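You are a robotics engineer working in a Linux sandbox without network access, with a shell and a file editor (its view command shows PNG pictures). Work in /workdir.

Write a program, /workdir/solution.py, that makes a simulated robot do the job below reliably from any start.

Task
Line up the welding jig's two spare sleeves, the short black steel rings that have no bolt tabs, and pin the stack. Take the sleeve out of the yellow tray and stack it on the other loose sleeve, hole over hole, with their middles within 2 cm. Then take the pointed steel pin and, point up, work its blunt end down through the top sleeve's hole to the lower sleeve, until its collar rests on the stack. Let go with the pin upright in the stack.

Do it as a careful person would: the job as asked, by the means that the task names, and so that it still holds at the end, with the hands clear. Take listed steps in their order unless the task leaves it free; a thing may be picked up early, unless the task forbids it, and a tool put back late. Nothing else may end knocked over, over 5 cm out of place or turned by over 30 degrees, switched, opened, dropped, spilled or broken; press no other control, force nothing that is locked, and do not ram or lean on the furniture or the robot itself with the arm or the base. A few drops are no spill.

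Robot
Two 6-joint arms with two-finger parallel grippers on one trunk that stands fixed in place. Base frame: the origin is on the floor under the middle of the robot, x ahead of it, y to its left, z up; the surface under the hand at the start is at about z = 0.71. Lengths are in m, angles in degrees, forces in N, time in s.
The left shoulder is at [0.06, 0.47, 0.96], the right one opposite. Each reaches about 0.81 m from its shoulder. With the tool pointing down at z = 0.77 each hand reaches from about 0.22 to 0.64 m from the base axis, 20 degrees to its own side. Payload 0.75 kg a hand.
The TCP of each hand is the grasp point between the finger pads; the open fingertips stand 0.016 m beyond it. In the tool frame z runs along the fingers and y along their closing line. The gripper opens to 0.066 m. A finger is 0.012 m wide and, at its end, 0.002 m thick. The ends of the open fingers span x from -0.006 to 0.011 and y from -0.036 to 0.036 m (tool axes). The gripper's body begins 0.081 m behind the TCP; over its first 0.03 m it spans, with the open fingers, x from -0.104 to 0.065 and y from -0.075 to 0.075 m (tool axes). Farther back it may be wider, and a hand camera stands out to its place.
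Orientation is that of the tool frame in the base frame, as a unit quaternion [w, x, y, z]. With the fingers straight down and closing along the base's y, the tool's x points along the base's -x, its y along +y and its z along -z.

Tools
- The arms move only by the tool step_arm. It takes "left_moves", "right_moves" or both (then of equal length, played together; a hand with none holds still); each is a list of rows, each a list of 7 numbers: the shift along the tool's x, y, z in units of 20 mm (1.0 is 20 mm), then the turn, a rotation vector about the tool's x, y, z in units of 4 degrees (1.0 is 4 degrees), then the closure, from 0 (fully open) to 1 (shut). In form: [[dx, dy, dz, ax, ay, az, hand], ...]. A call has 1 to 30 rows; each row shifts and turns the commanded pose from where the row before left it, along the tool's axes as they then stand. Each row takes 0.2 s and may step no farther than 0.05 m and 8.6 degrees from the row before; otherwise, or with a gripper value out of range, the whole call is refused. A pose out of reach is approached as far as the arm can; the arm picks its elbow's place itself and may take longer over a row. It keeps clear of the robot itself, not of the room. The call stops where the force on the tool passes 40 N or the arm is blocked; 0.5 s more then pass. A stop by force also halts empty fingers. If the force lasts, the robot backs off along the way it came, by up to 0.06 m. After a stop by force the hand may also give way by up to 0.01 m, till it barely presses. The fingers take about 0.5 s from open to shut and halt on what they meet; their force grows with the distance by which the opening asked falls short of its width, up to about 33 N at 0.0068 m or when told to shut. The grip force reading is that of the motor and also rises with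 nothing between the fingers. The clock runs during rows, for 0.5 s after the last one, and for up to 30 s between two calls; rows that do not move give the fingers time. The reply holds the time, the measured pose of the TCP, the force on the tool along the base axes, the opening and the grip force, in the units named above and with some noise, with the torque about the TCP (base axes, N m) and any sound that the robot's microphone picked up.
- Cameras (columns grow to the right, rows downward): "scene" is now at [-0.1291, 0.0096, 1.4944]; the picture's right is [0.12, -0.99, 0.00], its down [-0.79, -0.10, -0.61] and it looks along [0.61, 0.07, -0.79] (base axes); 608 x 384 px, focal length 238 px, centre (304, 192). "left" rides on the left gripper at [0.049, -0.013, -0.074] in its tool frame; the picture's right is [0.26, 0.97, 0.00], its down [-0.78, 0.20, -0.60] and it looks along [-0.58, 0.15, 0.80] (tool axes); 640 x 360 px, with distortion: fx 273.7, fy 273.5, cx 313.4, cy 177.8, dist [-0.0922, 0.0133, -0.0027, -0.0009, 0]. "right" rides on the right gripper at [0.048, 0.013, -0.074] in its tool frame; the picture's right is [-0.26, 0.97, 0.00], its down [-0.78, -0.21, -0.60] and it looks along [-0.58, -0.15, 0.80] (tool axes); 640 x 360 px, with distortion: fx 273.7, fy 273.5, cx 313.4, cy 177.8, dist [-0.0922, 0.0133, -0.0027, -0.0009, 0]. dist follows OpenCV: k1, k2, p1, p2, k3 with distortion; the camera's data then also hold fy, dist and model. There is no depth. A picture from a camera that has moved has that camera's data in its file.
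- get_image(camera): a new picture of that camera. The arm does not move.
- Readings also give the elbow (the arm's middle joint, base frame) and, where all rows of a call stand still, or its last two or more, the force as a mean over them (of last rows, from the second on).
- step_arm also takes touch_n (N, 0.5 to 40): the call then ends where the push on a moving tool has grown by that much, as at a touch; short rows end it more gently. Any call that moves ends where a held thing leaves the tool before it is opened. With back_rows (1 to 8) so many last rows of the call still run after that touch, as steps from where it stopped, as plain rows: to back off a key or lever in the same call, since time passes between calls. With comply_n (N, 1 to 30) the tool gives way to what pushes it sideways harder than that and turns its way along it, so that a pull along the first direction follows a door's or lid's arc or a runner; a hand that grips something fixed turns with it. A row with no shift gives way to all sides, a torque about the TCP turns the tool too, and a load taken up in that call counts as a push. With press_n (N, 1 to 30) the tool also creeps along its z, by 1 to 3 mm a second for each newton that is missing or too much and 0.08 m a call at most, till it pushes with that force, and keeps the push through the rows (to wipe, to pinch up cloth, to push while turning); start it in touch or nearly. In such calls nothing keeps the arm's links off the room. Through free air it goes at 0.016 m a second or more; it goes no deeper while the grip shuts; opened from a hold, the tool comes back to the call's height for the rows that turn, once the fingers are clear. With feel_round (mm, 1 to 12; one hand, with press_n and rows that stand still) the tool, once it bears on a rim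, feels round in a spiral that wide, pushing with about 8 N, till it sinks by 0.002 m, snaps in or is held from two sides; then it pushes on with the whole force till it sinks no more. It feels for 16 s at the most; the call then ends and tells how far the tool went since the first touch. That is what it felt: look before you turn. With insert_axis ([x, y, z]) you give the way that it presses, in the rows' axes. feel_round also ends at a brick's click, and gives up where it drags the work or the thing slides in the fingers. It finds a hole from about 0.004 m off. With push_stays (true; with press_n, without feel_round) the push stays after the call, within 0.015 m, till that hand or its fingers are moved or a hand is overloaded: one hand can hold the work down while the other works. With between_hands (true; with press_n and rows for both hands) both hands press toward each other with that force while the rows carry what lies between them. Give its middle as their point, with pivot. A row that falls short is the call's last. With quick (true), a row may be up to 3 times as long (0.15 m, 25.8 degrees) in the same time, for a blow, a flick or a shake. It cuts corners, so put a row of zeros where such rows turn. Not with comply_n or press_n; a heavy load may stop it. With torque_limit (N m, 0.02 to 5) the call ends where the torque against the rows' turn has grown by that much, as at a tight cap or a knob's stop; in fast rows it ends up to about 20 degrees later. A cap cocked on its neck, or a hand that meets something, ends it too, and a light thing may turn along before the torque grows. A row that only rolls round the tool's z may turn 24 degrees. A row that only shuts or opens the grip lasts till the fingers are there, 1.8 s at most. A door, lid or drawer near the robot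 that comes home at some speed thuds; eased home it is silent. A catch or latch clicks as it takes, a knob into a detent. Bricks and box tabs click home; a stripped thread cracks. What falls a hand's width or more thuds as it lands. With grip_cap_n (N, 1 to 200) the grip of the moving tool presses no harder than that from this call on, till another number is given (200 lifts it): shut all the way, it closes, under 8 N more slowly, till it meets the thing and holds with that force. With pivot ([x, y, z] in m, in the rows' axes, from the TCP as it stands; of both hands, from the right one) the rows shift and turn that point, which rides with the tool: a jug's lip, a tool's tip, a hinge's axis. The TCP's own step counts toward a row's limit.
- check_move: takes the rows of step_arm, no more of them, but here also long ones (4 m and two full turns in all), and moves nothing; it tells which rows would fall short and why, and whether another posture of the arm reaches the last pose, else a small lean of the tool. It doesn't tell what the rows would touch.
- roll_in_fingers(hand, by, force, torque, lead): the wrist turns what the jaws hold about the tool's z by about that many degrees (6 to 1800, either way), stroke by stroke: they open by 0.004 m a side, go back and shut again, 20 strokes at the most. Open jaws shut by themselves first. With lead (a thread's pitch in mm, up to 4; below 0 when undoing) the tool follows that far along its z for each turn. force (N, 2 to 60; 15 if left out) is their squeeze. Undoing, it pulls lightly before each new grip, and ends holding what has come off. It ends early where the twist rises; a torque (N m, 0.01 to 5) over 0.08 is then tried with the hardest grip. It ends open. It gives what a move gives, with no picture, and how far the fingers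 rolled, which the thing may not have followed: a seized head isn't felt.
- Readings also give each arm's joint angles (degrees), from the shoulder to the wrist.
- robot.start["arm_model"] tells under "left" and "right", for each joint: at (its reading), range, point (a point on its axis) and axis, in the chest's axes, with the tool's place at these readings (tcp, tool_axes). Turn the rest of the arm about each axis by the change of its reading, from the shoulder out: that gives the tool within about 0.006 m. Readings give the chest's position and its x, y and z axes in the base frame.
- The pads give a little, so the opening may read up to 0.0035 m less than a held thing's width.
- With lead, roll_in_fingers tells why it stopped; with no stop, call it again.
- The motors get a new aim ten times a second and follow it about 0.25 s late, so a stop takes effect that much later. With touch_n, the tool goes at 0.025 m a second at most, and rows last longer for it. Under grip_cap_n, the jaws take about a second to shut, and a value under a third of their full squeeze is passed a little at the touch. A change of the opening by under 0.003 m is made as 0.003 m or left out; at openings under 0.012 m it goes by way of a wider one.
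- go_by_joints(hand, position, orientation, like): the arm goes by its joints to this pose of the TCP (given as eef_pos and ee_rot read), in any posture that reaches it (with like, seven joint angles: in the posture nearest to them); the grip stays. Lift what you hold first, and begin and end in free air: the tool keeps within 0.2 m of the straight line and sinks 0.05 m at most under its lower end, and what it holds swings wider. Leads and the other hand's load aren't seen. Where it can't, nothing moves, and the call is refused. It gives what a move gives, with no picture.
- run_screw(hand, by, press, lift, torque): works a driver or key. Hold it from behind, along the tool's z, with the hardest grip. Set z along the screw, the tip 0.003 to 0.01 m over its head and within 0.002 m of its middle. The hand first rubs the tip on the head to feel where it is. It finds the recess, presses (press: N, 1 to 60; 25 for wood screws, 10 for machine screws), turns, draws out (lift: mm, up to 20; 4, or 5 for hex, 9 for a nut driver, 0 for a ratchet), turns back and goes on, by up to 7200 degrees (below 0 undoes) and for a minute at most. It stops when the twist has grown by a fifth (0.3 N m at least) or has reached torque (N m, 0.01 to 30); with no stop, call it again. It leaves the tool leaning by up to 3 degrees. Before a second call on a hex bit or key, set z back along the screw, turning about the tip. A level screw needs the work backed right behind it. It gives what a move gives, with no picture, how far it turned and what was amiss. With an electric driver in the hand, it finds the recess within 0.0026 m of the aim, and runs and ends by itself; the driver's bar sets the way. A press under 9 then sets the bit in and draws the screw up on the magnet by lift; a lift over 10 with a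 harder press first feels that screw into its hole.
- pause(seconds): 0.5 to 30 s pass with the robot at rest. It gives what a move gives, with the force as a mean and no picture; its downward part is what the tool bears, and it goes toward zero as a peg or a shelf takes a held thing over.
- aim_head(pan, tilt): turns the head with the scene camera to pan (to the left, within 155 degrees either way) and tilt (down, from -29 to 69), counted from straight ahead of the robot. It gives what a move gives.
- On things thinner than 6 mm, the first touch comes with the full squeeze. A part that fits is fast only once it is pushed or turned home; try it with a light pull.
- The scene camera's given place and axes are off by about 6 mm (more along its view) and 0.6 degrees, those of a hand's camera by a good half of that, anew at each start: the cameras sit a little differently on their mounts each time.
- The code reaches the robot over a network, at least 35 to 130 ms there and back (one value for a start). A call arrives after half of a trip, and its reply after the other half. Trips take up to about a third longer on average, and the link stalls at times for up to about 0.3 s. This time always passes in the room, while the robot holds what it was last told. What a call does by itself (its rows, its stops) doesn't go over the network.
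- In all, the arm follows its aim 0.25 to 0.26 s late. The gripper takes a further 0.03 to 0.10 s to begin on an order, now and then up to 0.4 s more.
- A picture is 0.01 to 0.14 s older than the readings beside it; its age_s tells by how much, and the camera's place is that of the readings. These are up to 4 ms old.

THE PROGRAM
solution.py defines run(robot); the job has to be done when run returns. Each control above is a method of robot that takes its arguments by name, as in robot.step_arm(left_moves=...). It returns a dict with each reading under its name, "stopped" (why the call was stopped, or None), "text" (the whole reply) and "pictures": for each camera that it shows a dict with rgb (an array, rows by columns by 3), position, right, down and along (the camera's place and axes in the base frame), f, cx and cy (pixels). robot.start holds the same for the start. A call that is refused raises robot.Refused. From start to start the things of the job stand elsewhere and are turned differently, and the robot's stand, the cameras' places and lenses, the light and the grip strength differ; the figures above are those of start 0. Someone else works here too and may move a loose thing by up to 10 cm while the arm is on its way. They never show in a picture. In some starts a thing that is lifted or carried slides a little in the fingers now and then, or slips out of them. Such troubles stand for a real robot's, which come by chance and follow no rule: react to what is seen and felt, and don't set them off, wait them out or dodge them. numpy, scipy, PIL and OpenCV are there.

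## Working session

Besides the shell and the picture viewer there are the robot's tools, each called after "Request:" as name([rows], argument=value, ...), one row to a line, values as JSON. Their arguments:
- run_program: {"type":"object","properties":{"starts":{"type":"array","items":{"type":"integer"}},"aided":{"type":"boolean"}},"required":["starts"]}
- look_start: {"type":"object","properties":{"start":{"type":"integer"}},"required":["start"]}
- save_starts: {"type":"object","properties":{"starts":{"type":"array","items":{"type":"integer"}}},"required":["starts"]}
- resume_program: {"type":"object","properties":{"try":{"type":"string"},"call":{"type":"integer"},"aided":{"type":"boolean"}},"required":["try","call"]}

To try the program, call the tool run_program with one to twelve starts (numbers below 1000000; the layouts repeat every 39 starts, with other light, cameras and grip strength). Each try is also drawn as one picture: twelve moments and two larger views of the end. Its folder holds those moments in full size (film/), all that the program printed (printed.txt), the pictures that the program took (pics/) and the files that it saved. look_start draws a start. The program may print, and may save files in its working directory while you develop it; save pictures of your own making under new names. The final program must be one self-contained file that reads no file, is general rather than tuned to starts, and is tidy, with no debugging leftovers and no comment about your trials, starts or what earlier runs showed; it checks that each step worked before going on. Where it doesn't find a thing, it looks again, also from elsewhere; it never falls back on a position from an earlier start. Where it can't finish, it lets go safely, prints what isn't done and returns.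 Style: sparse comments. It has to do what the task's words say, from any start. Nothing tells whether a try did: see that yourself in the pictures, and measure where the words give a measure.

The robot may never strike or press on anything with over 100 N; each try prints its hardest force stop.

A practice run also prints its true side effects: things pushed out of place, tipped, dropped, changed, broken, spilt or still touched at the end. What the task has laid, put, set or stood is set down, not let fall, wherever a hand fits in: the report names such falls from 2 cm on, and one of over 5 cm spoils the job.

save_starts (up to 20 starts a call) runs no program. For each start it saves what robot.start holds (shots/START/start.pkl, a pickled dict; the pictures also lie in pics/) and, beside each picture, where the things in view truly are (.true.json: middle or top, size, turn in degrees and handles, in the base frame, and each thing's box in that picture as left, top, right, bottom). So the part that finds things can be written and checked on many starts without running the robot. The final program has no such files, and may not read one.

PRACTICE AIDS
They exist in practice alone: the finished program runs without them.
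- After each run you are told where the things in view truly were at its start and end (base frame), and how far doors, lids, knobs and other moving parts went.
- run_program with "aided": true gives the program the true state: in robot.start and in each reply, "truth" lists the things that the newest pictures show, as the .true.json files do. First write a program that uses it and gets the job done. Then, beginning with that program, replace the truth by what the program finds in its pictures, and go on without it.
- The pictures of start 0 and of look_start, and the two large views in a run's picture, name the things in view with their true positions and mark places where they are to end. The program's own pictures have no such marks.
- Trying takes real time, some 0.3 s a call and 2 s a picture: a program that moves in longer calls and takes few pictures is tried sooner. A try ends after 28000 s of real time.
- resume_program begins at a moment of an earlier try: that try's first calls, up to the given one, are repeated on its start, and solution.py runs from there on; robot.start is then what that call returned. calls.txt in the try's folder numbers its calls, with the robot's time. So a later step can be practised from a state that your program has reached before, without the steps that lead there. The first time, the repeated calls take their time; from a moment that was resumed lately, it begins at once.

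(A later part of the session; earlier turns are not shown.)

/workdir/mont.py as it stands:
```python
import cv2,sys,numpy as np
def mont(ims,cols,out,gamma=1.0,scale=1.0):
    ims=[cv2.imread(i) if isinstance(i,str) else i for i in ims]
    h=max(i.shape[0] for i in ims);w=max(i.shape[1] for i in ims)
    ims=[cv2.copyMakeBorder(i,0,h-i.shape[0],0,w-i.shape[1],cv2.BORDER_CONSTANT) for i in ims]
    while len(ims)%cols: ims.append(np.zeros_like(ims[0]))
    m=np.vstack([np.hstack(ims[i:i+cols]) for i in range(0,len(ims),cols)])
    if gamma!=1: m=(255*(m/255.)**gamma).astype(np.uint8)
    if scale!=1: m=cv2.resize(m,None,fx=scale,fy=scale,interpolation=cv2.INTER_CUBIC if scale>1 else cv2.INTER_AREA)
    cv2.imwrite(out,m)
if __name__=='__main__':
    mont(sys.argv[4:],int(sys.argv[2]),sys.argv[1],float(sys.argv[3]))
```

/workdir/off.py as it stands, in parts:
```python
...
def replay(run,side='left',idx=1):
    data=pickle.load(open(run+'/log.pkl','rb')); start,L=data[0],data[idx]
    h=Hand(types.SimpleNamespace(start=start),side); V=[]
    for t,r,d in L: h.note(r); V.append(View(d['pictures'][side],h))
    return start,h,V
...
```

View /workdir/v/a.png

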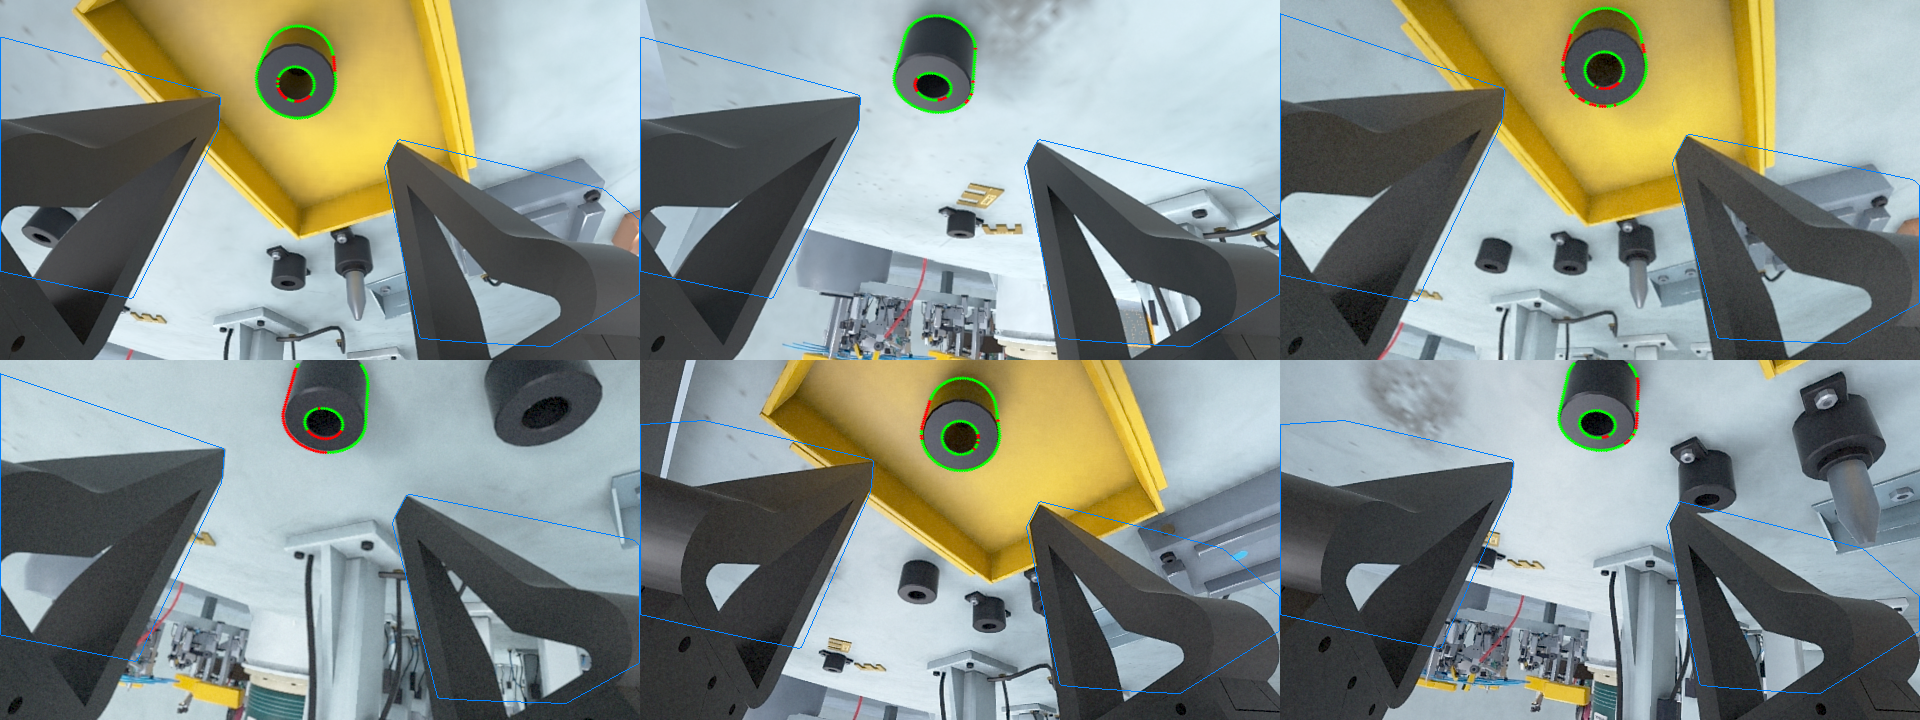

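```bash
cd /workdir; ls; cat src/a_base.py
```

```text
__pycache__
fit.py
kin.py
lib0.py
mont.py
off.py
pics
runs
sfm.py
shots
solution.py
src
start0
t1.py
t2.py
t3.py
v
"""Stack the jig's two spare sleeves and pin the stack.

The joint readings are biased, so each hand first calibrates itself from its own pictures.
Sleeves and pin are then measured by fitting their outlines, and every fit is made by eye.
Lengths are in metres and angles in radians; a pose is a 4 x 4 matrix in the base frame.
"""
import cv2
import numpy as np
from scipy.ndimage import gaussian_filter1d
from scipy.optimize import least_squares
from scipy.spatial.transform import Rotation

DEG = np.pi / 180
UP = np.array([0.0, 0.0, 1.0])
TABLE = 0.71
DECK_EDGE, DECK_TOP = 0.177, 0.835
OPENING = 0.066

# Turned parts as convex pieces of (radius, height) profile, listed from the top down.
SLEEVE_HEIGHT, SLEEVE_RADIUS, MOUTH_RADIUS = 0.030, 0.020, 0.0092
SLEEVE = [[(0.0191, 0.0), (0.0199, 0.0008), (0.0199, 0.0292), (0.0191, 0.030)]]
SHANK, PIN_RADIUS, PIN_HEIGHT = 0.030, 0.008, 0.080
PIN = [[(0.008, 0.035), (0.008, 0.064), (0.003, 0.080)],
       [(0.013, 0.030), (0.013, 0.035)],
       [(0.008, 0.0), (0.008, 0.030)]]

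# The left gripper in its tool frame; the right one mirrors it in y.
FINGER_EDGES = np.array([[(12.7, -36, 6.6), (21.6, -39.7, -22)], [(-5.7, -33, -23.7), (-3.3, -33, 9)],
                         [(22.2, 34, -25.1), (11.8, 34, 8.8)], [(-2.3, 33, 8.5), (-8.1, 33, -17.1)]]) / 1000
FINGER = np.array([(10, 0, 16), (-2, 0, 16), (10, 3, 16), (-2, 3, 16), (-10, 0, -45), (36, 0, -45),
                   (36, 12, -40), (28, 42, -45), (-10, 42, -45)]) / 1000
FINGERTIP = np.array([0.004, 0.0, 0.016])


class Trouble(Exception):
    """A step did not work."""


def unit(v):
    return v / np.linalg.norm(v, axis=-1, keepdims=True)


def norm(v):
    return float(np.linalg.norm(v))


def rot(vector):
    return cv2.Rodrigues(np.asarray(vector, float))[0]


def rotvec(matrix):
    return Rotation.from_matrix(matrix).as_rotvec()


def frame(origin=(0, 0, 0), axes=np.eye(3)):
    pose = np.eye(4)
    pose[:3, :3], pose[:3, 3] = axes, origin
    return pose


def inverse(pose):
    return frame(-pose[:3, :3].T @ pose[:3, 3], pose[:3, :3].T)


def apply(pose, points):
    return points @ pose[:3, :3].T + pose[:3, 3]


def turn_about(point, vector):
    axes = rot(vector)
    return frame(point - axes @ point, axes)


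def difference(goal, pose):
    return np.r_[goal[:3, 3] - pose[:3, 3], rotvec(goal[:3, :3] @ pose[:3, :3].T)]


def turn_between(a, b):
    axis = np.cross(a, b)
    return axis * np.arctan2(norm(axis), a @ b) / max(norm(axis), 1e-12)


def leaning(heading, lean):
    """Tool axes with a level closing line, the fingers tipped from straight down toward a heading."""
    return rot(UP * heading) @ rot([0, -lean, 0]) @ np.diag([-1.0, 1.0, -1.0])


def circle(radius, height, count=48):
    angle = np.arange(count) * 2 * np.pi / count
    return np.c_[radius * np.cos(angle), radius * np.sin(angle), np.full(count, height)]


def sample(image, pixels):
    flat = np.asarray(pixels, np.float32).reshape(-1, pixels.shape[-2], 2)
    return cv2.remap(image, flat, None, cv2.INTER_LINEAR).reshape(pixels.shape[:-1])


def find_edges(image, pixels, normals, signs, reach):
    """Distance along each normal to the best edge of the given sign (0: either), and a weight."""
    steps = np.arange(-reach - 2, reach + 2.1, 0.5)
    line = pixels[:, None] + steps[:, None] * normals[:, None]
    side = (normals[:, ::-1] * [1, -1])[:, None]
    profile = np.mean([sample(image, line + k * side) for k in (-1, 0, 1)], axis=0)
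    slope = 2 * gaussian_filter1d(profile, 1.4, axis=1, order=1)
    slope = np.where(signs[:, None] == 0, np.abs(slope), slope * signs[:, None])
    peaks = (slope >= np.roll(slope, 1, 1)) & (slope > np.roll(slope, -1, 1)) & (np.abs(steps) <= reach)
    score = peaks * np.sqrt(np.maximum(slope, 0)) * np.exp(-0.7 * (steps / reach) ** 2)
    best, rows = np.clip(score.argmax(1), 1, len(steps) - 2), np.arange(len(pixels))
    before, top, after = (slope[rows, best + k] for k in (-1, 0, 1))
    shift = np.clip(0.25 * (after - before) / np.maximum(2 * top - before - after, 1e-6), -0.5, 0.5)
    return steps[best] + shift, np.clip((top - 2) / 6, 0, 1) * peaks[rows, best]


class View:
    """A picture with the state of the hand that took it."""

    def __init__(self, picture, hand=None):
        self.hand, self.rgb = hand, picture["rgb"]
        self.grey = self.rgb[..., :2].mean(axis=2).astype(np.float32)
        self.focal = np.array([picture["f"], picture.get("fy", picture["f"])])
        self.centre = np.array([picture["cx"], picture["cy"]])
        self.lens = np.array(picture.get("dist", [0] * 5), float)
        self.fingers = np.zeros(self.grey.shape, np.uint8)
        if hand is None:
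            self.pose = camera_pose(picture)
        else:
            self.joints, self.gap = hand.joints.copy(), hand.gap
            self.refresh()

    def refresh(self):
        self.tool = self.hand.forward(self.joints + self.hand.bias)
        self.pose = self.tool @ self.hand.mount
        self.fingers[:] = 0
        for side in (1, -1):
            finger = apply(inverse(self.hand.mount), (FINGER + [0, self.gap / 2, 0]) * [1, side, 1])
            ends = [(a, b) for a in finger for b in finger]
            self.fill(self.fingers, np.vstack([np.linspace(a, b, 5) for a, b in ends]))

    def pixels(self, points):
        """Pixels of points given in the camera's frame."""
        flat = np.clip(points[..., :2] / np.maximum(points[..., 2:], 1e-3), -2.0, 2.0)
        x, y = flat[..., 0], flat[..., 1]
        k1, k2, p1, p2, k3 = self.lens
        r2 = x * x + y * y
        gain = 1 + r2 * (k1 + r2 * (k2 + r2 * k3))
        bent = [x * gain + 2 * p1 * x * y + p2 * (r2 + 2 * x * x), y * gain + p1 * (r2 + 2 * y * y) + 2 * p2 * x * y]
        return np.stack(bent, axis=-1) * self.focal + self.centre

    def project(self, points):
        return self.pixels(apply(inverse(self.pose), points))

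    def rays(self, pixels):
        flat = (np.asarray(pixels, float) - self.centre) / self.focal
        rays = np.c_[flat, np.ones(len(flat))]
        for _ in range(8):
            rays[:, :2] += (pixels - self.pixels(rays)) / self.focal
        return rays

    def fill(self, mask, points):
        """Mark the hull of points, given in the camera's frame, with a small margin."""
        if points[:, 2].max() > 0.01:
            hull = cv2.convexHull(np.round(self.pixels(points[points[:, 2] > 0.005])).astype(np.int32))
            cv2.fillConvexPoly(mask, hull, 1)
            cv2.polylines(mask, [hull], True, 1, 4)

    def shows(self, pixels, mask):
        height, width = mask.shape
        inside = np.all((pixels > 3) & (pixels < [width - 4, height - 4]), axis=-1)
        column, row = np.moveaxis(np.where(inside[..., None], np.round(pixels), 0).astype(int), -1, 0)
        return inside & (mask[row, column] == 0)


def camera_pose(picture):
    axes = np.array([picture["right"], picture["down"], picture["along"]]).T
    return frame(picture["position"], Rotation.from_matrix(axes).as_matrix())


class Part:
    """A sleeve, bush or pin. Its pose is that of its foot, in the tool frame while a hand holds it."""

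    def __init__(self, shape, pose):
        self.shape, self.local, self.holder = shape, pose, None
        self.match = 0.0

    @property
    def pose(self):
        return self.holder.pose @ self.local if self.holder else self.local

    @property
    def foot(self):
        return self.pose[:3, 3]

    @property
    def axis(self):
        return self.pose[:3, 2]

    def at(self, height):
        return self.foot + height * self.axis

    def hand_over(self, holder):
        self.local, self.holder = inverse(holder.pose) @ self.pose if holder else self.pose, holder

    def seen_from(self, view):
        return inverse(view.hand.mount if self.holder else view.pose) @ self.local

    def pieces(self):
        return [np.vstack([circle(*corner) for corner in piece]) for piece in self.shape]

    def cover(self, view, mask):
        for piece in self.pieces():
            view.fill(mask, apply(self.seen_from(view), piece))

    def outline(self, view, others=()):
        """Points on the visible edges, in the part's frame, with their pixels, normals and signs."""
        to_camera = self.seen_from(view)
        if to_camera[2, 3] < 0.03:
            return None
        mask = view.fingers.copy()
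        for other in others:
            other.cover(view, mask)
        loops = list(zip(self.pieces(), (0, 1, 0) if self.shape is PIN else (1,)))
        if self.shape is SLEEVE and inverse(to_camera)[2, 3] > SLEEVE_HEIGHT + 0.015:
            loops.insert(0, (circle(MOUTH_RADIUS, SLEEVE_HEIGHT), 1))
        found = []
        for piece, sign in loops:
            seen = apply(to_camera, piece)
            flat = (seen[:, :2] / np.maximum(seen[:, 2:], 1e-3) * view.focal).astype(np.float32)
            order = cv2.convexHull(flat, returnPoints=False)[:, 0]
            order = np.r_[order, order[0]]
            run = np.r_[0, np.cumsum(np.linalg.norm(np.diff(flat[order], axis=0), axis=1))]
            marks = np.linspace(0, run[-1], int(np.clip(run[-1] / 2.5, 12, 200)), endpoint=False)
            points = np.stack([np.interp(marks, run, axis) for axis in piece[order].T], axis=1)
            pixels = view.pixels(apply(to_camera, points))
            normals = unit(np.roll(pixels, -1, 0) - np.roll(pixels, 1, 0) + 1e-9)[:, ::-1] * [1, -1]
            keep = view.shows(pixels, mask)
            found.append((points[keep], pixels[keep], normals[keep], np.full(keep.sum(), sign)))
            if self.shape is PIN:
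                view.fill(mask, seen)
        found = [np.concatenate(column) for column in zip(*found)]
        return found if len(found[0]) >= 10 else None

    def fit(self, views, across=0.01, along=0.01, tilt=0.1 * DEG, reach=10, others=()):
        """Move the part onto its edges in the pictures; across, along and tilt say how far it may be off.

        Returns the share of the outline that lies on an edge.
        """
        start = self.local.copy()
        trust = 1 / np.array([across, across, along, tilt, tilt, 0.3])
        bloom, self.match = 0.0, 0.0
        for span in (reach, reach, 0.6 * reach, 0.4 * reach, 3, 2.5, 2.5):
            span = max(span, 2.5)
            rows = [self.edge_rows(view, span, others) for view in views]
            rows = [row for row in rows if row is not None]
            if not rows:
                return 0.0
            slopes, gaps, weights = (np.concatenate(column) for column in zip(*rows))
            back = inverse(self.local) @ start
            prior = np.r_[back[:3, 3], rotvec(back[:3, :3])[:2], 0]
            step = np.r_[np.zeros(5), bloom]
            for width in np.geomspace(span / 2, max(span / 6, 0.5), 6):
                weight = weights / (1 + ((gaps - slopes @ step) / width) ** 2) ** 2 / max(width, 1.0) ** 2
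                step = np.linalg.solve(slopes.T * weight @ slopes + np.diag(trust ** 2),
                                       slopes.T * weight @ gaps + trust ** 2 * prior)
            self.local, bloom = self.local @ frame(step[:3], rot([step[3], step[4], 0])), step[5]
            self.match = float(np.mean((np.abs(gaps - slopes @ step) < 1.0) & (weights > 0.1)))
        return self.match

    def edge_rows(self, view, reach, others):
        outline = self.outline(view, others)
        if outline is None:
            return None
        points, pixels, normals, signs = outline
        gaps, weights = find_edges(view.grey, pixels, normals, signs, reach)
        to_camera, tiny = self.seen_from(view), 1e-5
        moves = [points + tiny * e for e in np.eye(3)] + [points + tiny * np.cross(e, points) for e in np.eye(3)[:2]]
        slopes = [np.sum((view.pixels(apply(to_camera, moved)) - pixels) * normals, axis=1) / tiny for moved in moves]
        return np.stack(slopes + [signs], axis=1), gaps, weights
```

```bash
cd /workdir; cat src/b_hand.py; cat off.py; cat t3.py; cat kin.py; cat solution.py
```

```text
class Hand:
    """One arm with its camera. Joint friction is taken up by leading each joint's command."""

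    LEAD = np.array([0.08, 0.6, 0.15, 0.1, 0.05, 0.1]) * DEG
    JOINTS = [0, 1, 3, 4, 5, 6]

    def __init__(self, robot, side):
        self.robot, self.side = robot, side
        self.mirror = 1 if side == "left" else -1
        model, chest = robot.start["arm_model"][side], np.array(robot.start["chest position"])
        self.zero = np.radians(model["at"])[self.JOINTS]
        self.limits = np.radians(model["range"])[self.JOINTS]
        self.pivots = np.array(model["point"])[self.JOINTS] + chest
        self.axes = unit(np.array(model["axis"])[self.JOINTS])
        self.tcp = frame(model["tcp"] + chest, Rotation.from_matrix(np.array(model["tool_axes"]).T).as_matrix())
        self.shoulder = self.pivots[1]
        self.bias, self.lead, self.closure = np.zeros(6), np.zeros(6), 0.0
        self.note(robot.start)
        self.command = self.joints.copy()
        self.mount = inverse(self.pose) @ camera_pose(robot.start["pictures"][side])
        self.calibrated = False

    def forward(self, joints, jacobian=False):
        pose, axes, pivots = np.eye(4), [], []
        for axis, pivot, angle in zip(self.axes, self.pivots, joints - self.zero):
            axes.append(pose[:3, :3] @ axis)
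            pivots.append(apply(pose, pivot))
            pose = pose @ turn_about(pivot, axis * angle)
        pose = pose @ self.tcp
        if jacobian:
            return pose, np.c_[np.cross(axes, pose[:3, 3] - np.array(pivots)), axes].T
        return pose

    def note(self, reply):
        w, x, y, z = reply[self.side + "_ee_rot"]
        read = frame(reply[self.side + "_eef_pos"], Rotation.from_quat([x, y, z, w]).as_matrix())
        joints = np.radians(reply[self.side + "_joint angles"])[self.JOINTS]
        pose, jacobian = self.forward(joints, True)
        weight = np.repeat([20.0, 3.0], 3)
        system = np.vstack([jacobian * weight[:, None], np.eye(6)])
        self.joints = joints + np.linalg.lstsq(system, np.r_[difference(read, pose) * weight, np.zeros(6)])[0]
        self.gap = reply[self.side + "_grip_width"]
        self.force = np.array(reply[self.side + "_ft_force"])

    @property
    def pose(self):
        return self.forward(self.joints + self.bias)

    def bearing(self, point):
        return np.arctan2(point[1] - self.shoulder[1], point[0] - self.shoulder[0])

    def look(self):
        return View(self.robot.get_image(camera=self.side)["pictures"][self.side], self)

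    def find_fingers(self, views):
        """Shift the camera on its mount till the open fingers lie where the pictures show them."""
        brightest = np.max([view.grey for view in views], axis=0)
        lines = FINGER_EDGES * [1, self.mirror, 1]
        points = np.linspace(lines[:, 0], lines[:, 1], 30, axis=1)
        for reach in (30, 20, 8, 3, 3):
            def pixels(shift):
                return views[0].pixels(apply(inverse(frame(shift) @ self.mount), points))
            now = pixels(np.zeros(3))
            normals = unit(np.gradient(now, axis=1))[..., ::-1].reshape(-1, 2) * [1, -1] * -self.mirror
            gaps, weights = find_edges(brightest, now.reshape(-1, 2), normals, np.ones(len(normals)), reach)
            fit = least_squares(lambda s: weights * (np.sum((pixels(s) - now).reshape(-1, 2) * normals, 1) - gaps),
                                np.zeros(3), x_scale=1e-3, loss="soft_l1")
            self.mount = frame(fit.x) @ self.mount
        return np.mean(np.abs(fit.fun) < 2)

    def calibrate(self, views):
        """Find the joint biases and the camera's skew that make the pictures agree with one another."""
        if self.find_fingers(views) < 0.6:
            return False
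        sift, matcher = cv2.SIFT_create(1200, contrastThreshold=0.012), cv2.BFMatcher()
        features, pairs = [], []
        for view in views:
            view.refresh()
            free = 1 - cv2.dilate(view.fingers, np.ones((11, 11), np.uint8))
            points, codes = sift.detectAndCompute(cv2.cvtColor(view.rgb, cv2.COLOR_RGB2GRAY), free)
            features.append((view.rays(cv2.KeyPoint_convert(points) - 0.25), codes) if len(points) > 10 else None)
        for i, j in zip(*np.triu_indices(len(views), 1)):
            if features[i] is None or features[j] is None:
                continue
            found = matcher.knnMatch(features[i][1], features[j][1], k=2)
            found = np.array([(a.queryIdx, a.trainIdx) for a, b in found if a.distance < 0.72 * b.distance])
            if len(found) >= 12:
                pairs.append((i, j, features[i][0][found[:, 0]], features[j][0][found[:, 1]]))
        if len(pairs) < len(views):
            return False
        spread = np.array([0.1, 0.3, 0.3, 2.5, 3.0, 4.0, 0.4, 0.4, 0.4]) * DEG
        mount = self.mount

        def misfit(x):
            skewed = turn_about(FINGERTIP, x[6:] * spread[6:]) @ mount
            poses = [self.forward(view.joints + x[:6] * spread[:6]) @ skewed for view in views]
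            errors = []
            for i, j, a, b in pairs:
                between = inverse(poses[i]) @ poses[j]
                essential = np.cross(between[:3, 3], between[:3, :3].T).T
                eb, ea = b @ essential.T, a @ essential
                errors.append(np.sum(a * eb, 1) / np.linalg.norm(np.c_[eb[:, :2], ea[:, :2]], axis=1))
            return np.concatenate(errors) * views[0].focal[0]

        def cost(x, width):
            scaled = misfit(x) / width
            return np.r_[0.3 * scaled / np.sqrt(1 + scaled ** 2), x]

        x = np.zeros(9)
        for width in (12, 4, 1.5, 0.7):
            x = least_squares(cost, x, args=(width,), max_nfev=15).x
        self.bias, self.mount = x[:6] * spread[:6], turn_about(FINGERTIP, x[6:] * spread[6:]) @ mount
        for view in views:
            view.refresh()
        self.agreement = np.mean(np.abs(misfit(x)) < 1), len(misfit(x))
        self.calibrated = self.agreement[0] > 0.4
        return self.calibrated


import pickle,types,sys,glob,time
exec(''.join(open(f).read() for f in sorted(glob.glob('/workdir/src/[a-x]_*.py'))))
from mont import mont
np.set_printoptions(suppress=True,linewidth=220,precision=2)
def replay(run,side='left',idx=1):
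    data=pickle.load(open(run+'/log.pkl','rb')); start,L=data[0],data[idx]
    h=Hand(types.SimpleNamespace(start=start),side); V=[]
    for t,r,d in L: h.note(r); V.append(View(d['pictures'][side],h))
    return start,h,V
def overlay(view,parts,box=None,s=3,gamma=.6,others=None):
    im=view.rgb[:,:,::-1].copy(); im=(255*(im/255.)**gamma).astype(np.uint8)
    c,_=cv2.findContours(view.fingers,cv2.RETR_LIST,cv2.CHAIN_APPROX_NONE)
    im=cv2.resize(im,None,fx=s,fy=s,interpolation=cv2.INTER_CUBIC)
    cv2.drawContours(im,[k*s+s//2 for k in c],-1,(255,128,0),1)
    for k,p in enumerate(parts):
        o=p.outline(view,parts[:k] if others is None else others)
        if o is None: continue
        g,w=find_edges(view.grey,o[1],o[2],o[3],2.5)
        for uv,gg,ww in zip(o[1],g,w): cv2.circle(im,tuple(np.round(((uv+.5)*s-.5)*8).astype(int)),8,(0,255,0) if abs(gg)<1 and ww>.1 else (0,0,255),-1,cv2.LINE_AA,3)
    if box: im=im[box[1]*s:box[3]*s,box[0]*s:box[2]*s]
    return im
from off import *
ims=[]
for n in (0,1,3):
    st,h,V=replay(f'runs/006_start{n}'); m0=h.mount.copy(); t=time.time()
    print(h.calibrate(V[::2]),h.agreement,np.degrees(h.bias),difference(h.mount,m0)*[1e3,1e3,1e3,57.3,57.3,57.3],time.time()-t)
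    for v in V: v.refresh()
    T=[t for t in st['truth'] if t['name']=='spare bush']
    for t,vs in zip(T,(V[:8],V[16:24])):
        c=np.array(t['centre'])-[0,0,.015]; p=Part(SLEEVE,frame(c))
        p.fit(vs,reach=25); p.fit(vs,tilt=.1); print('all',(p.foot-c)*1000,np.degrees(p.axis[:2]),p.match)
        for v in vs:
            q=Part(SLEEVE,p.local.copy()); q.fit([v],tilt=.1,reach=4); print('   ',(q.foot-c)*1000,np.degrees(q.axis[:2]),round(q.match,2))
        ims.append(overlay(vs[2],[p],s=1))
mont(ims,3,'v/a.png')
import numpy as np
from scipy.spatial.transform import Rotation as Rot
def rot(v): return Rot.from_rotvec(v).as_matrix()
def rotvec(R): return Rot.from_matrix(R).as_rotvec()
class Kin:
    def __init__(s, start, side):
        m = start['arm_model'][side]; use=[0,1,3,4,5,6]
        chest=np.array(start['chest position'])
        s.q0=np.radians(m['at'])[use]; s.pt=np.array(m['point'])[use]+chest
        s.ax=np.array(m['axis'])[use]; s.ax/=np.linalg.norm(s.ax,axis=1)[:,None]
        s.p0=np.array(m['tcp'])+chest; s.R0=Rot.from_matrix(np.array(m['tool_axes']).T).as_matrix()
    def fk(s,q,jac=False):
        R=np.eye(3);t=np.zeros(3);A=[];P=[]
        for a,p,d in zip(s.ax,s.pt,q-s.q0):
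            A.append(R@a);P.append(R@p+t)
            E=rot(a*d); t=t+R@(p-E@p); R=R@E
        p=R@s.p0+t; R=R@s.R0
        if jac:
            A=np.array(A); return p,R,np.vstack([np.cross(A,p-np.array(P)).T,A.T])
        return p,R
    def ik(s,p,R,q):
        q=np.array(q,float)
        for i in range(50):
            pp,RR,J=s.fk(q,True); e=np.r_[p-pp,rotvec(R@RR.T)]
            if np.abs(e).max()<1e-6: break
            d=np.linalg.solve(J.T@J+1e-6*np.eye(6),J.T@e); q+=d*min(1,.3/np.abs(d).max())
        return q
def pose(r, h):
    q = r[h+'_ee_rot']
    return np.array(r[h+'_eef_pos']), Rot.from_quat([q[1],q[2],q[3],q[0]]).as_matrix()
def joints(r,h): return np.radians(r[h+'_joint angles'])[[0,1,3,4,5,6]]
def aim(p,lean,side='left'):
    sh=np.array([.06,.47 if side=='left' else -.47]); d=np.array(p[:2])-sh; az=np.arctan2(d[1],d[0])
    return rot([0,0,az])@rot([0,-np.radians(lean),0])@np.diag([-1.,1,-1])
class Arm:
    def __init__(s,robot,side):
        s.robot=robot; s.side=side; s.K=Kin(robot.start,side); s.r=robot.start
        s.cmd=pose(s.r,side); s.grip=0.; s.log=[]
    def now(s): return pose(s.r,s.side)
    def go(s,p,R,grip=None,extra=1,step=0.03,**kw):
        if grip is not None: s.grip=grip
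        p=np.array(p,float); p0,R0=s.cmd; rv=rotvec(R0.T@R)
        n=int(max(1,np.ceil(np.linalg.norm(p-p0)/step),np.ceil(np.degrees(np.linalg.norm(rv))/7)))
        rows=[];Rc=R0
        for i in range(n):
            rows.append(list(Rc.T@(p-p0)/n/0.02)+list(np.degrees(rv)/n/4)+[s.grip]); Rc=Rc@rot(rv/n)
        rows+=[[0]*6+[s.grip]]*extra
        for i in range(0,len(rows),30):
            s.r=s.robot.step_arm(**{s.side+'_moves':[[float(x) for x in w] for w in rows[i:i+30]]},**kw)
        s.cmd=(p,R); return s.r
    def pic(s,tag='',cam=None):
        d=s.robot.get_image(camera=cam or s.side); s.log.append((tag,s.r,d)); return d
import sys; sys.path.insert(0,'/workdir')
import numpy as np, pickle
from kin import *
np.set_printoptions(suppress=True,linewidth=250,precision=1)
def ori(az,lean): return rot([0,0,np.radians(az)])@rot([0,-np.radians(lean),0])@np.diag([-1.,1,-1])
def run(robot):
    L=Arm(robot,'left'); Rr=Arm(robot,'right')
    p=[.3,-.4,1.0]; Rr.go(p,aim(p,0,'right'))
    p=[.35,.15,.92]; L.go(p,ori(-100,20))
    def check(path):
        p0,R0=L.cmd; rows=[]
        for p,R in path:
            rows.append([float(x) for x in np.r_[R0.T@(np.array(p)-p0)/.02,np.degrees(rotvec(R0.T@R))/4,0]]); p0,R0=np.array(p),R
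        return robot.check_move(left_moves=rows)
    for lean in (10,22,35):
        for az in (-70,-90,-110,-130,-150,-180):
            R=ori(az,lean); xs=np.arange(.29,.15,-.005)
            t=check([([.33,.13,.8],R)]+[([x,.13,.733],R) for x in xs])['text']
            import re
            m=re.search(r'row (\d+)',t)
            print(lean,az,'%.3f'%xs[int(m.group(1))-3] if m else None,re.search(r'\(row \d+: (.{40})',t).group(1) if m else '')
    p=np.array([.42,-.02,.86]); R=aim(p,25); L.go(p,R); A=rot([0,0,np.arctan2(p[1]-.47,p[0]-.06)])
    def seq(name,dz,n,**kw):
        E=[]
        for i in range(n):
            c=L.cmd[0]+[0,0,dz]; L.go(c,R,**kw); pp,RR=L.now()
            E.append(A.T@(pp+RR@R.T@[0,0,-.05]-c+[0,0,.05])*1000)
        print(name,L.r['time']);print(np.array(E).T)
    seq('zero',0,6); seq('tiny',-1e-5,12); seq('0.2',-2e-4,12); seq('1',-1e-3,12); seq('1 slow',-1e-3,12,step=.0002);seq('1 extra0',-1e-3,12,extra=0); seq('3 touch',-3e-3,8,touch_n=40); seq('up',1e-3,24)
```

```bash
cd /workdir; ls runs runs/007_start1 runs/007_start1/* | head -80; cat runs/009*/printed.txt | tail -60; cat shots/1/pics/*scene*.true.json | head -c 3500
```

```text
runs/007_start1/calls.txt
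runs/007_start1/film.png
runs/007_start1/log.pkl
runs/007_start1/printed.txt
runs/007_start1/solution.py

runs:
002_start1
004_start0
005_start0
006_start0
006_start1
006_start3
007_start1
008_start13
009_start13

runs/007_start1:
calls.txt
film
film.png
log.pkl
pics
printed.txt
solution.py

runs/007_start1/film:
00_0s.png
01_7s.png
02_12s.png
03_24s.png
04_29s.png
05_35s.png
06_40s.png
07_46s.png
08_51s.png
09_61s.png
10_66s.png
11_67s.png

runs/007_start1/pics:
000_left.json
000_left.png
000_right.json
000_right.png
000_scene.json
000_scene.png
014_left.json
014_left.png
017_left.json
017_left.png
021_left.json
021_left.png
026_left.json
026_left.png
027_right.json
027_right.png
032_left.json
032_left.png
033_right.json
033_right.png
035_left.json
035_left.png
036_right.json
036_right.png
038_left.json
038_left.png
039_right.json
039_right.png
042_left.json
042_left.png
043_right.json
043_right.png
056_left.json
056_left.png
058_left.json
058_left.png
061_left.json
061_left.png
065_left.json
10 -70 0.255 the arm would meet the robot's body; sho
10 -90 0.250 the arm would meet the robot's body; sho
10 -110 0.245 the arm would meet the robot's body; sho
10 -130 0.235 the arm would meet the robot's body; sho
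10 -150 0.220 the arm would meet the robot's body; sho
10 -180 0.195 the arm would meet the robot's body; sho
22 -70 0.265 the arm would meet the robot's body; sho
22 -90 0.250 the arm would meet the robot's body; sho
22 -110 0.240 the arm would meet the robot's body; sho
22 -130 0.225 the arm would meet the robot's body; sho
22 -150 0.210 the arm would meet the robot's body; sho
22 -180 0.180 the arm would meet the robot's body; sho
35 -70 0.270 the arm would meet the robot's body; sho
35 -90 0.250 the arm would meet the robot's body; sho
35 -110 0.235 the arm would meet the robot's body; sho
35 -130 0.215 the arm would meet the robot's body; sho
35 -150 0.200 the arm would meet the robot's body; sho
35 -180 0.175 the arm would meet the robot's body; sho
zero 15.9
[[-2.4 -2.2 -1.9 -1.9 -1.6 -1.4]
 [ 3.8  4.   3.9  3.8  3.3  3.4]
 [ 1.9  1.9  2.   2.1  2.4  2.4]]
tiny 27.9
[[-1.2 -1.1 -1.  -1.  -0.9 -0.8 -0.8 -0.7 -0.7 -0.7 -0.7 -0.6]
 [ 3.3  3.2  3.2  3.1  3.   3.   3.   2.9  2.9  2.8  2.8  3. ]
 [ 2.4  2.4  2.4  2.3  2.3  2.3  2.2  2.1  2.1  2.   1.9  1.9]]
0.2 39.7
[[-0.6 -0.6 -0.5 -0.3 -0.2 -0.1 -0.2 -0.8 -0.8 -0.8 -0.7 -0.8]
 [ 3.   3.   2.9  2.7  2.6  2.6  2.6  2.6  2.4  2.4  2.3  2.2]
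 [ 2.   2.1  2.3  2.5  2.7  2.9  2.9  2.9  3.   3.2  3.2  3.2]]
1 51.6
[[-0.7 -1.  -0.8 -0.4 -0.3 -0.3 -0.2  0.2  0.1  0.2 -0.   0.8]
 [ 2.   2.   1.7  1.8  1.8  1.7  1.7  1.7  1.7  1.7  1.6  1.7]
 [ 3.9  4.2  4.1  4.6  3.8  4.1  4.3  4.   4.8  4.3  4.6  4.6]]
1 slow 75.6
[[0.4 1.  1.4 1.1 0.4 0.8 1.1 0.8 1.  1.1 0.8 0.9]
 [1.5 1.6 1.3 1.3 1.3 1.3 1.1 1.1 1.3 1.3 1.3 1.2]
 [4.5 4.8 4.7 4.8 2.9 3.5 2.7 2.6 2.7 1.6 1.8 1.4]]
1 extra0 85.0
[[0.9 2.  1.8 1.7 1.7 1.7 1.5 1.8 0.5 0.6 0.1 0.8]
 [1.  1.1 1.2 1.1 1.  1.  1.  0.8 1.1 1.2 1.  1.2]
 [1.6 2.2 2.7 2.6 2.6 3.  2.8 3.2 0.6 1.4 0.9 1.3]]
3 touch 92.9
[[-0.   0.7  2.3  2.3  1.8  2.2  2.5  2.3]
 [ 1.2  1.1  1.4  1.4  1.3  1.2  1.1  1.1]
 [ 0.1  1.4  3.2  3.3  2.4  3.4  3.8  3.7]]
up 116.6
[[  1.6   1.3   1.3   1.    0.7   0.2  -0.6  -1.4  -1.4  -1.8  -3.4  -3.4  -4.   -4.4  -4.4  -5.3  -5.3  -5.5  -6.2  -6.2  -6.6  -6.4  -6.7  -7. ]
 [  1.3   1.3   1.2   1.3   1.3   1.1   1.1   1.1   1.    1.1   1.2   1.2   1.1   1.1   1.    1.    1.    1.1   1.1   1.1   1.1   1.    1.    1. ]
 [  2.    0.6  -0.7  -1.9  -3.2  -4.6  -6.   -7.4  -8.5  -9.6 -11.2 -12.  -13.1 -14.3 -15.1 -16.2 -17.  -18.  -19.  -19.8 -20.6 -21.5 -22.3 -23.1]]
{"time_s": 0.0, "things": [{"name": "spare bush", "centre": [0.33, 0.23, 0.729], "size": [0.04, 0.04, 0.03], "yaw": -90.0, "tilt": 0, "foot_top_z": [0.714, 0.744], "box": [244, 270, 259, 288]}, {"name": "spare bush", "centre": [0.498, 0.009, 0.725], "size": [0.04, 0.04, 0.03], "yaw": -25.0, "tilt": 0, "foot_top_z": [0.71, 0.74], "box": [326, 236, 339, 251]}, {"name": "locating pin", "centre": [0.53, 0.18, 0.75], "size": [0.026, 0.026, 0.08], "yaw": -90.0, "tilt": 0, "foot_top_z": [0.71, 0.79], "box": [278, 216, 286, 229]}, {"name": "pin tray", "centre": [0.35, 0.23, 0.727], "size": [0.152, 0.2, 0.035], "yaw":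 -90.0, "tilt": 0, "foot_top_z": [0.71, 0.745], "box": [218, 240, 284, 312]}, {"name": "shim", "centre": [0.5, -0.215, 0.711], "size": [0.06, 0.04, 0.003], "yaw": -65.0, "tilt": 0, "foot_top_z": [0.71, 0.713], "box": [391, 247, 414, 262]}, {"name": "gusset bracket", "centre": [0.65, 0.2, 0.728], "size": [0.08, 0.05, 0.036], "yaw": -78.0, "tilt": 0, "foot_top_z": [0.71, 0.746], "box": [273, 195, 295, 212]}]}
```

View /workdir/start0/pics/000_scene.png

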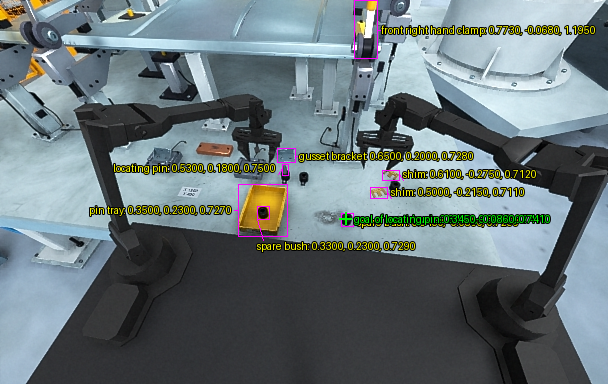

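View /workdir/start0/pics/000_left.png

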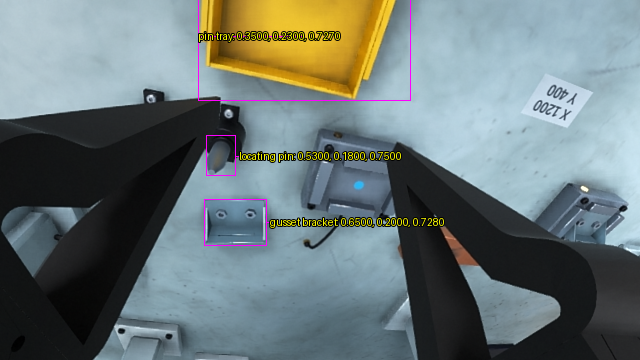

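```bash
cd /workdir; cat > t4.py <<'E'
from off import *
st,h,V=replay('runs/007_start1')
ims=[(255*(v.rgb[:,:,::-1]/255.)**.6).astype(np.uint8) for v in [V[i] for i in (1,4,8,9,12,15)]]
mont(ims,2,'v/a.png')
E
python3 t4.py; cat runs/007_start1/solution.py; cat mont.py
```

```text
import sys; sys.path.insert(0,'/workdir')
import numpy as np, pickle
from kin import *
np.set_printoptions(suppress=True,linewidth=200,precision=2)
DQ=np.radians([-0.04,-0.44,-0.44,-0.11,-0.36,1.51])
def run(robot):
    L=Arm(robot,'left'); Rr=Arm(robot,'right'); K=L.K
    def true():
        q=joints(L.r,'left'); p,R=L.now(); a,A=K.fk(q); b,B=K.fk(q+DQ)
        return p+b-a, B@A.T@R
    def to(p,lean,n=3,**kw):
        p=np.array(p); R=aim(p,lean)
        for i in range(n):
            a,A=true(); c,C=L.cmd
            L.go(c+p-a,R@A.T@C,**kw)
        a,A=true()
        print(p,'err',(a-p)*1000,np.degrees(rotvec(A@R.T)),L.r['left_ft_force'],L.r['left_grip_width'],L.r['left_finger_force'],L.r['stopped'])
    def watch(c,d=.13,z=.83,lean=40):
        u=np.array(c[:2])-[.06,-.47]; u/=np.linalg.norm(u); p=np.r_[c[:2]-u*d,z]
        Rr.go(p,aim(p,lean,'right'))
    def both(t): L.pic(t); Rr.pic(t)
    A=np.array([.33,.23]);B=np.array([.498,.009]);P=np.array([.53,.18])
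    p=[.3,-.3,1.0]; Rr.go(p,aim(p,20,'right')); watch(B,.22,.86,35)
    to([*A,.83],25); to([*A,.78],25); to([*A,.735],25); L.pic('pre')
    L.go(*L.cmd,grip=1.,extra=4); print(L.r['text']); L.pic('grip')
    to([*A,.82],25); L.pic('lift')
    to([*B,.82],25); both('over')
    to([*B,.775],25); both('over')
    c,C=L.cmd; r=L.go(c-[0,0,.03],C,touch_n=5,extra=0,step=.005); print(r['text']); print(true()[0])
    both('touch')
    L.r=robot.step_arm(left_moves=[[0]*6+[.15]]*4); L.grip=.15; both('open')
    L.r=robot.step_arm(left_moves=[[0,0,-1,0,0,0,.15]]*4); both('back'); print(L.r['text'])
    L.cmd=L.now()
    to([*B,.86],25,n=1);to([*P,.86],25,grip=.3); to([*P,.80],25); to([*P,.767],25); L.pic('pre')
    L.go(*L.cmd,grip=1.,extra=4); print(L.r['text']); L.pic('grip')
    for z in (.777,.79,.81,.85): to([*P,z],25,n=2); L.pic('lift')
    to([*B,.86],25); both('over')
    to([*B,.835],25); both('over')
    watch(B,.08,.80,50); both('close')
    pickle.dump((robot.start,L.log,Rr.log),open('log.pkl','wb'))
import cv2,sys,numpy as np
def mont(ims,cols,out,gamma=1.0,scale=1.0):
    ims=[cv2.imread(i) if isinstance(i,str) else i for i in ims]
    h=max(i.shape[0] for i in ims);w=max(i.shape[1] for i in ims)
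    ims=[cv2.copyMakeBorder(i,0,h-i.shape[0],0,w-i.shape[1],cv2.BORDER_CONSTANT) for i in ims]
    while len(ims)%cols: ims.append(np.zeros_like(ims[0]))
    m=np.vstack([np.hstack(ims[i:i+cols]) for i in range(0,len(ims),cols)])
    if gamma!=1: m=(255*(m/255.)**gamma).astype(np.uint8)
    if scale!=1: m=cv2.resize(m,None,fx=scale,fy=scale,interpolation=cv2.INTER_CUBIC if scale>1 else cv2.INTER_AREA)
    cv2.imwrite(out,m)
if __name__=='__main__':
    mont(sys.argv[4:],int(sys.argv[2]),sys.argv[1],float(sys.argv[3]))
```

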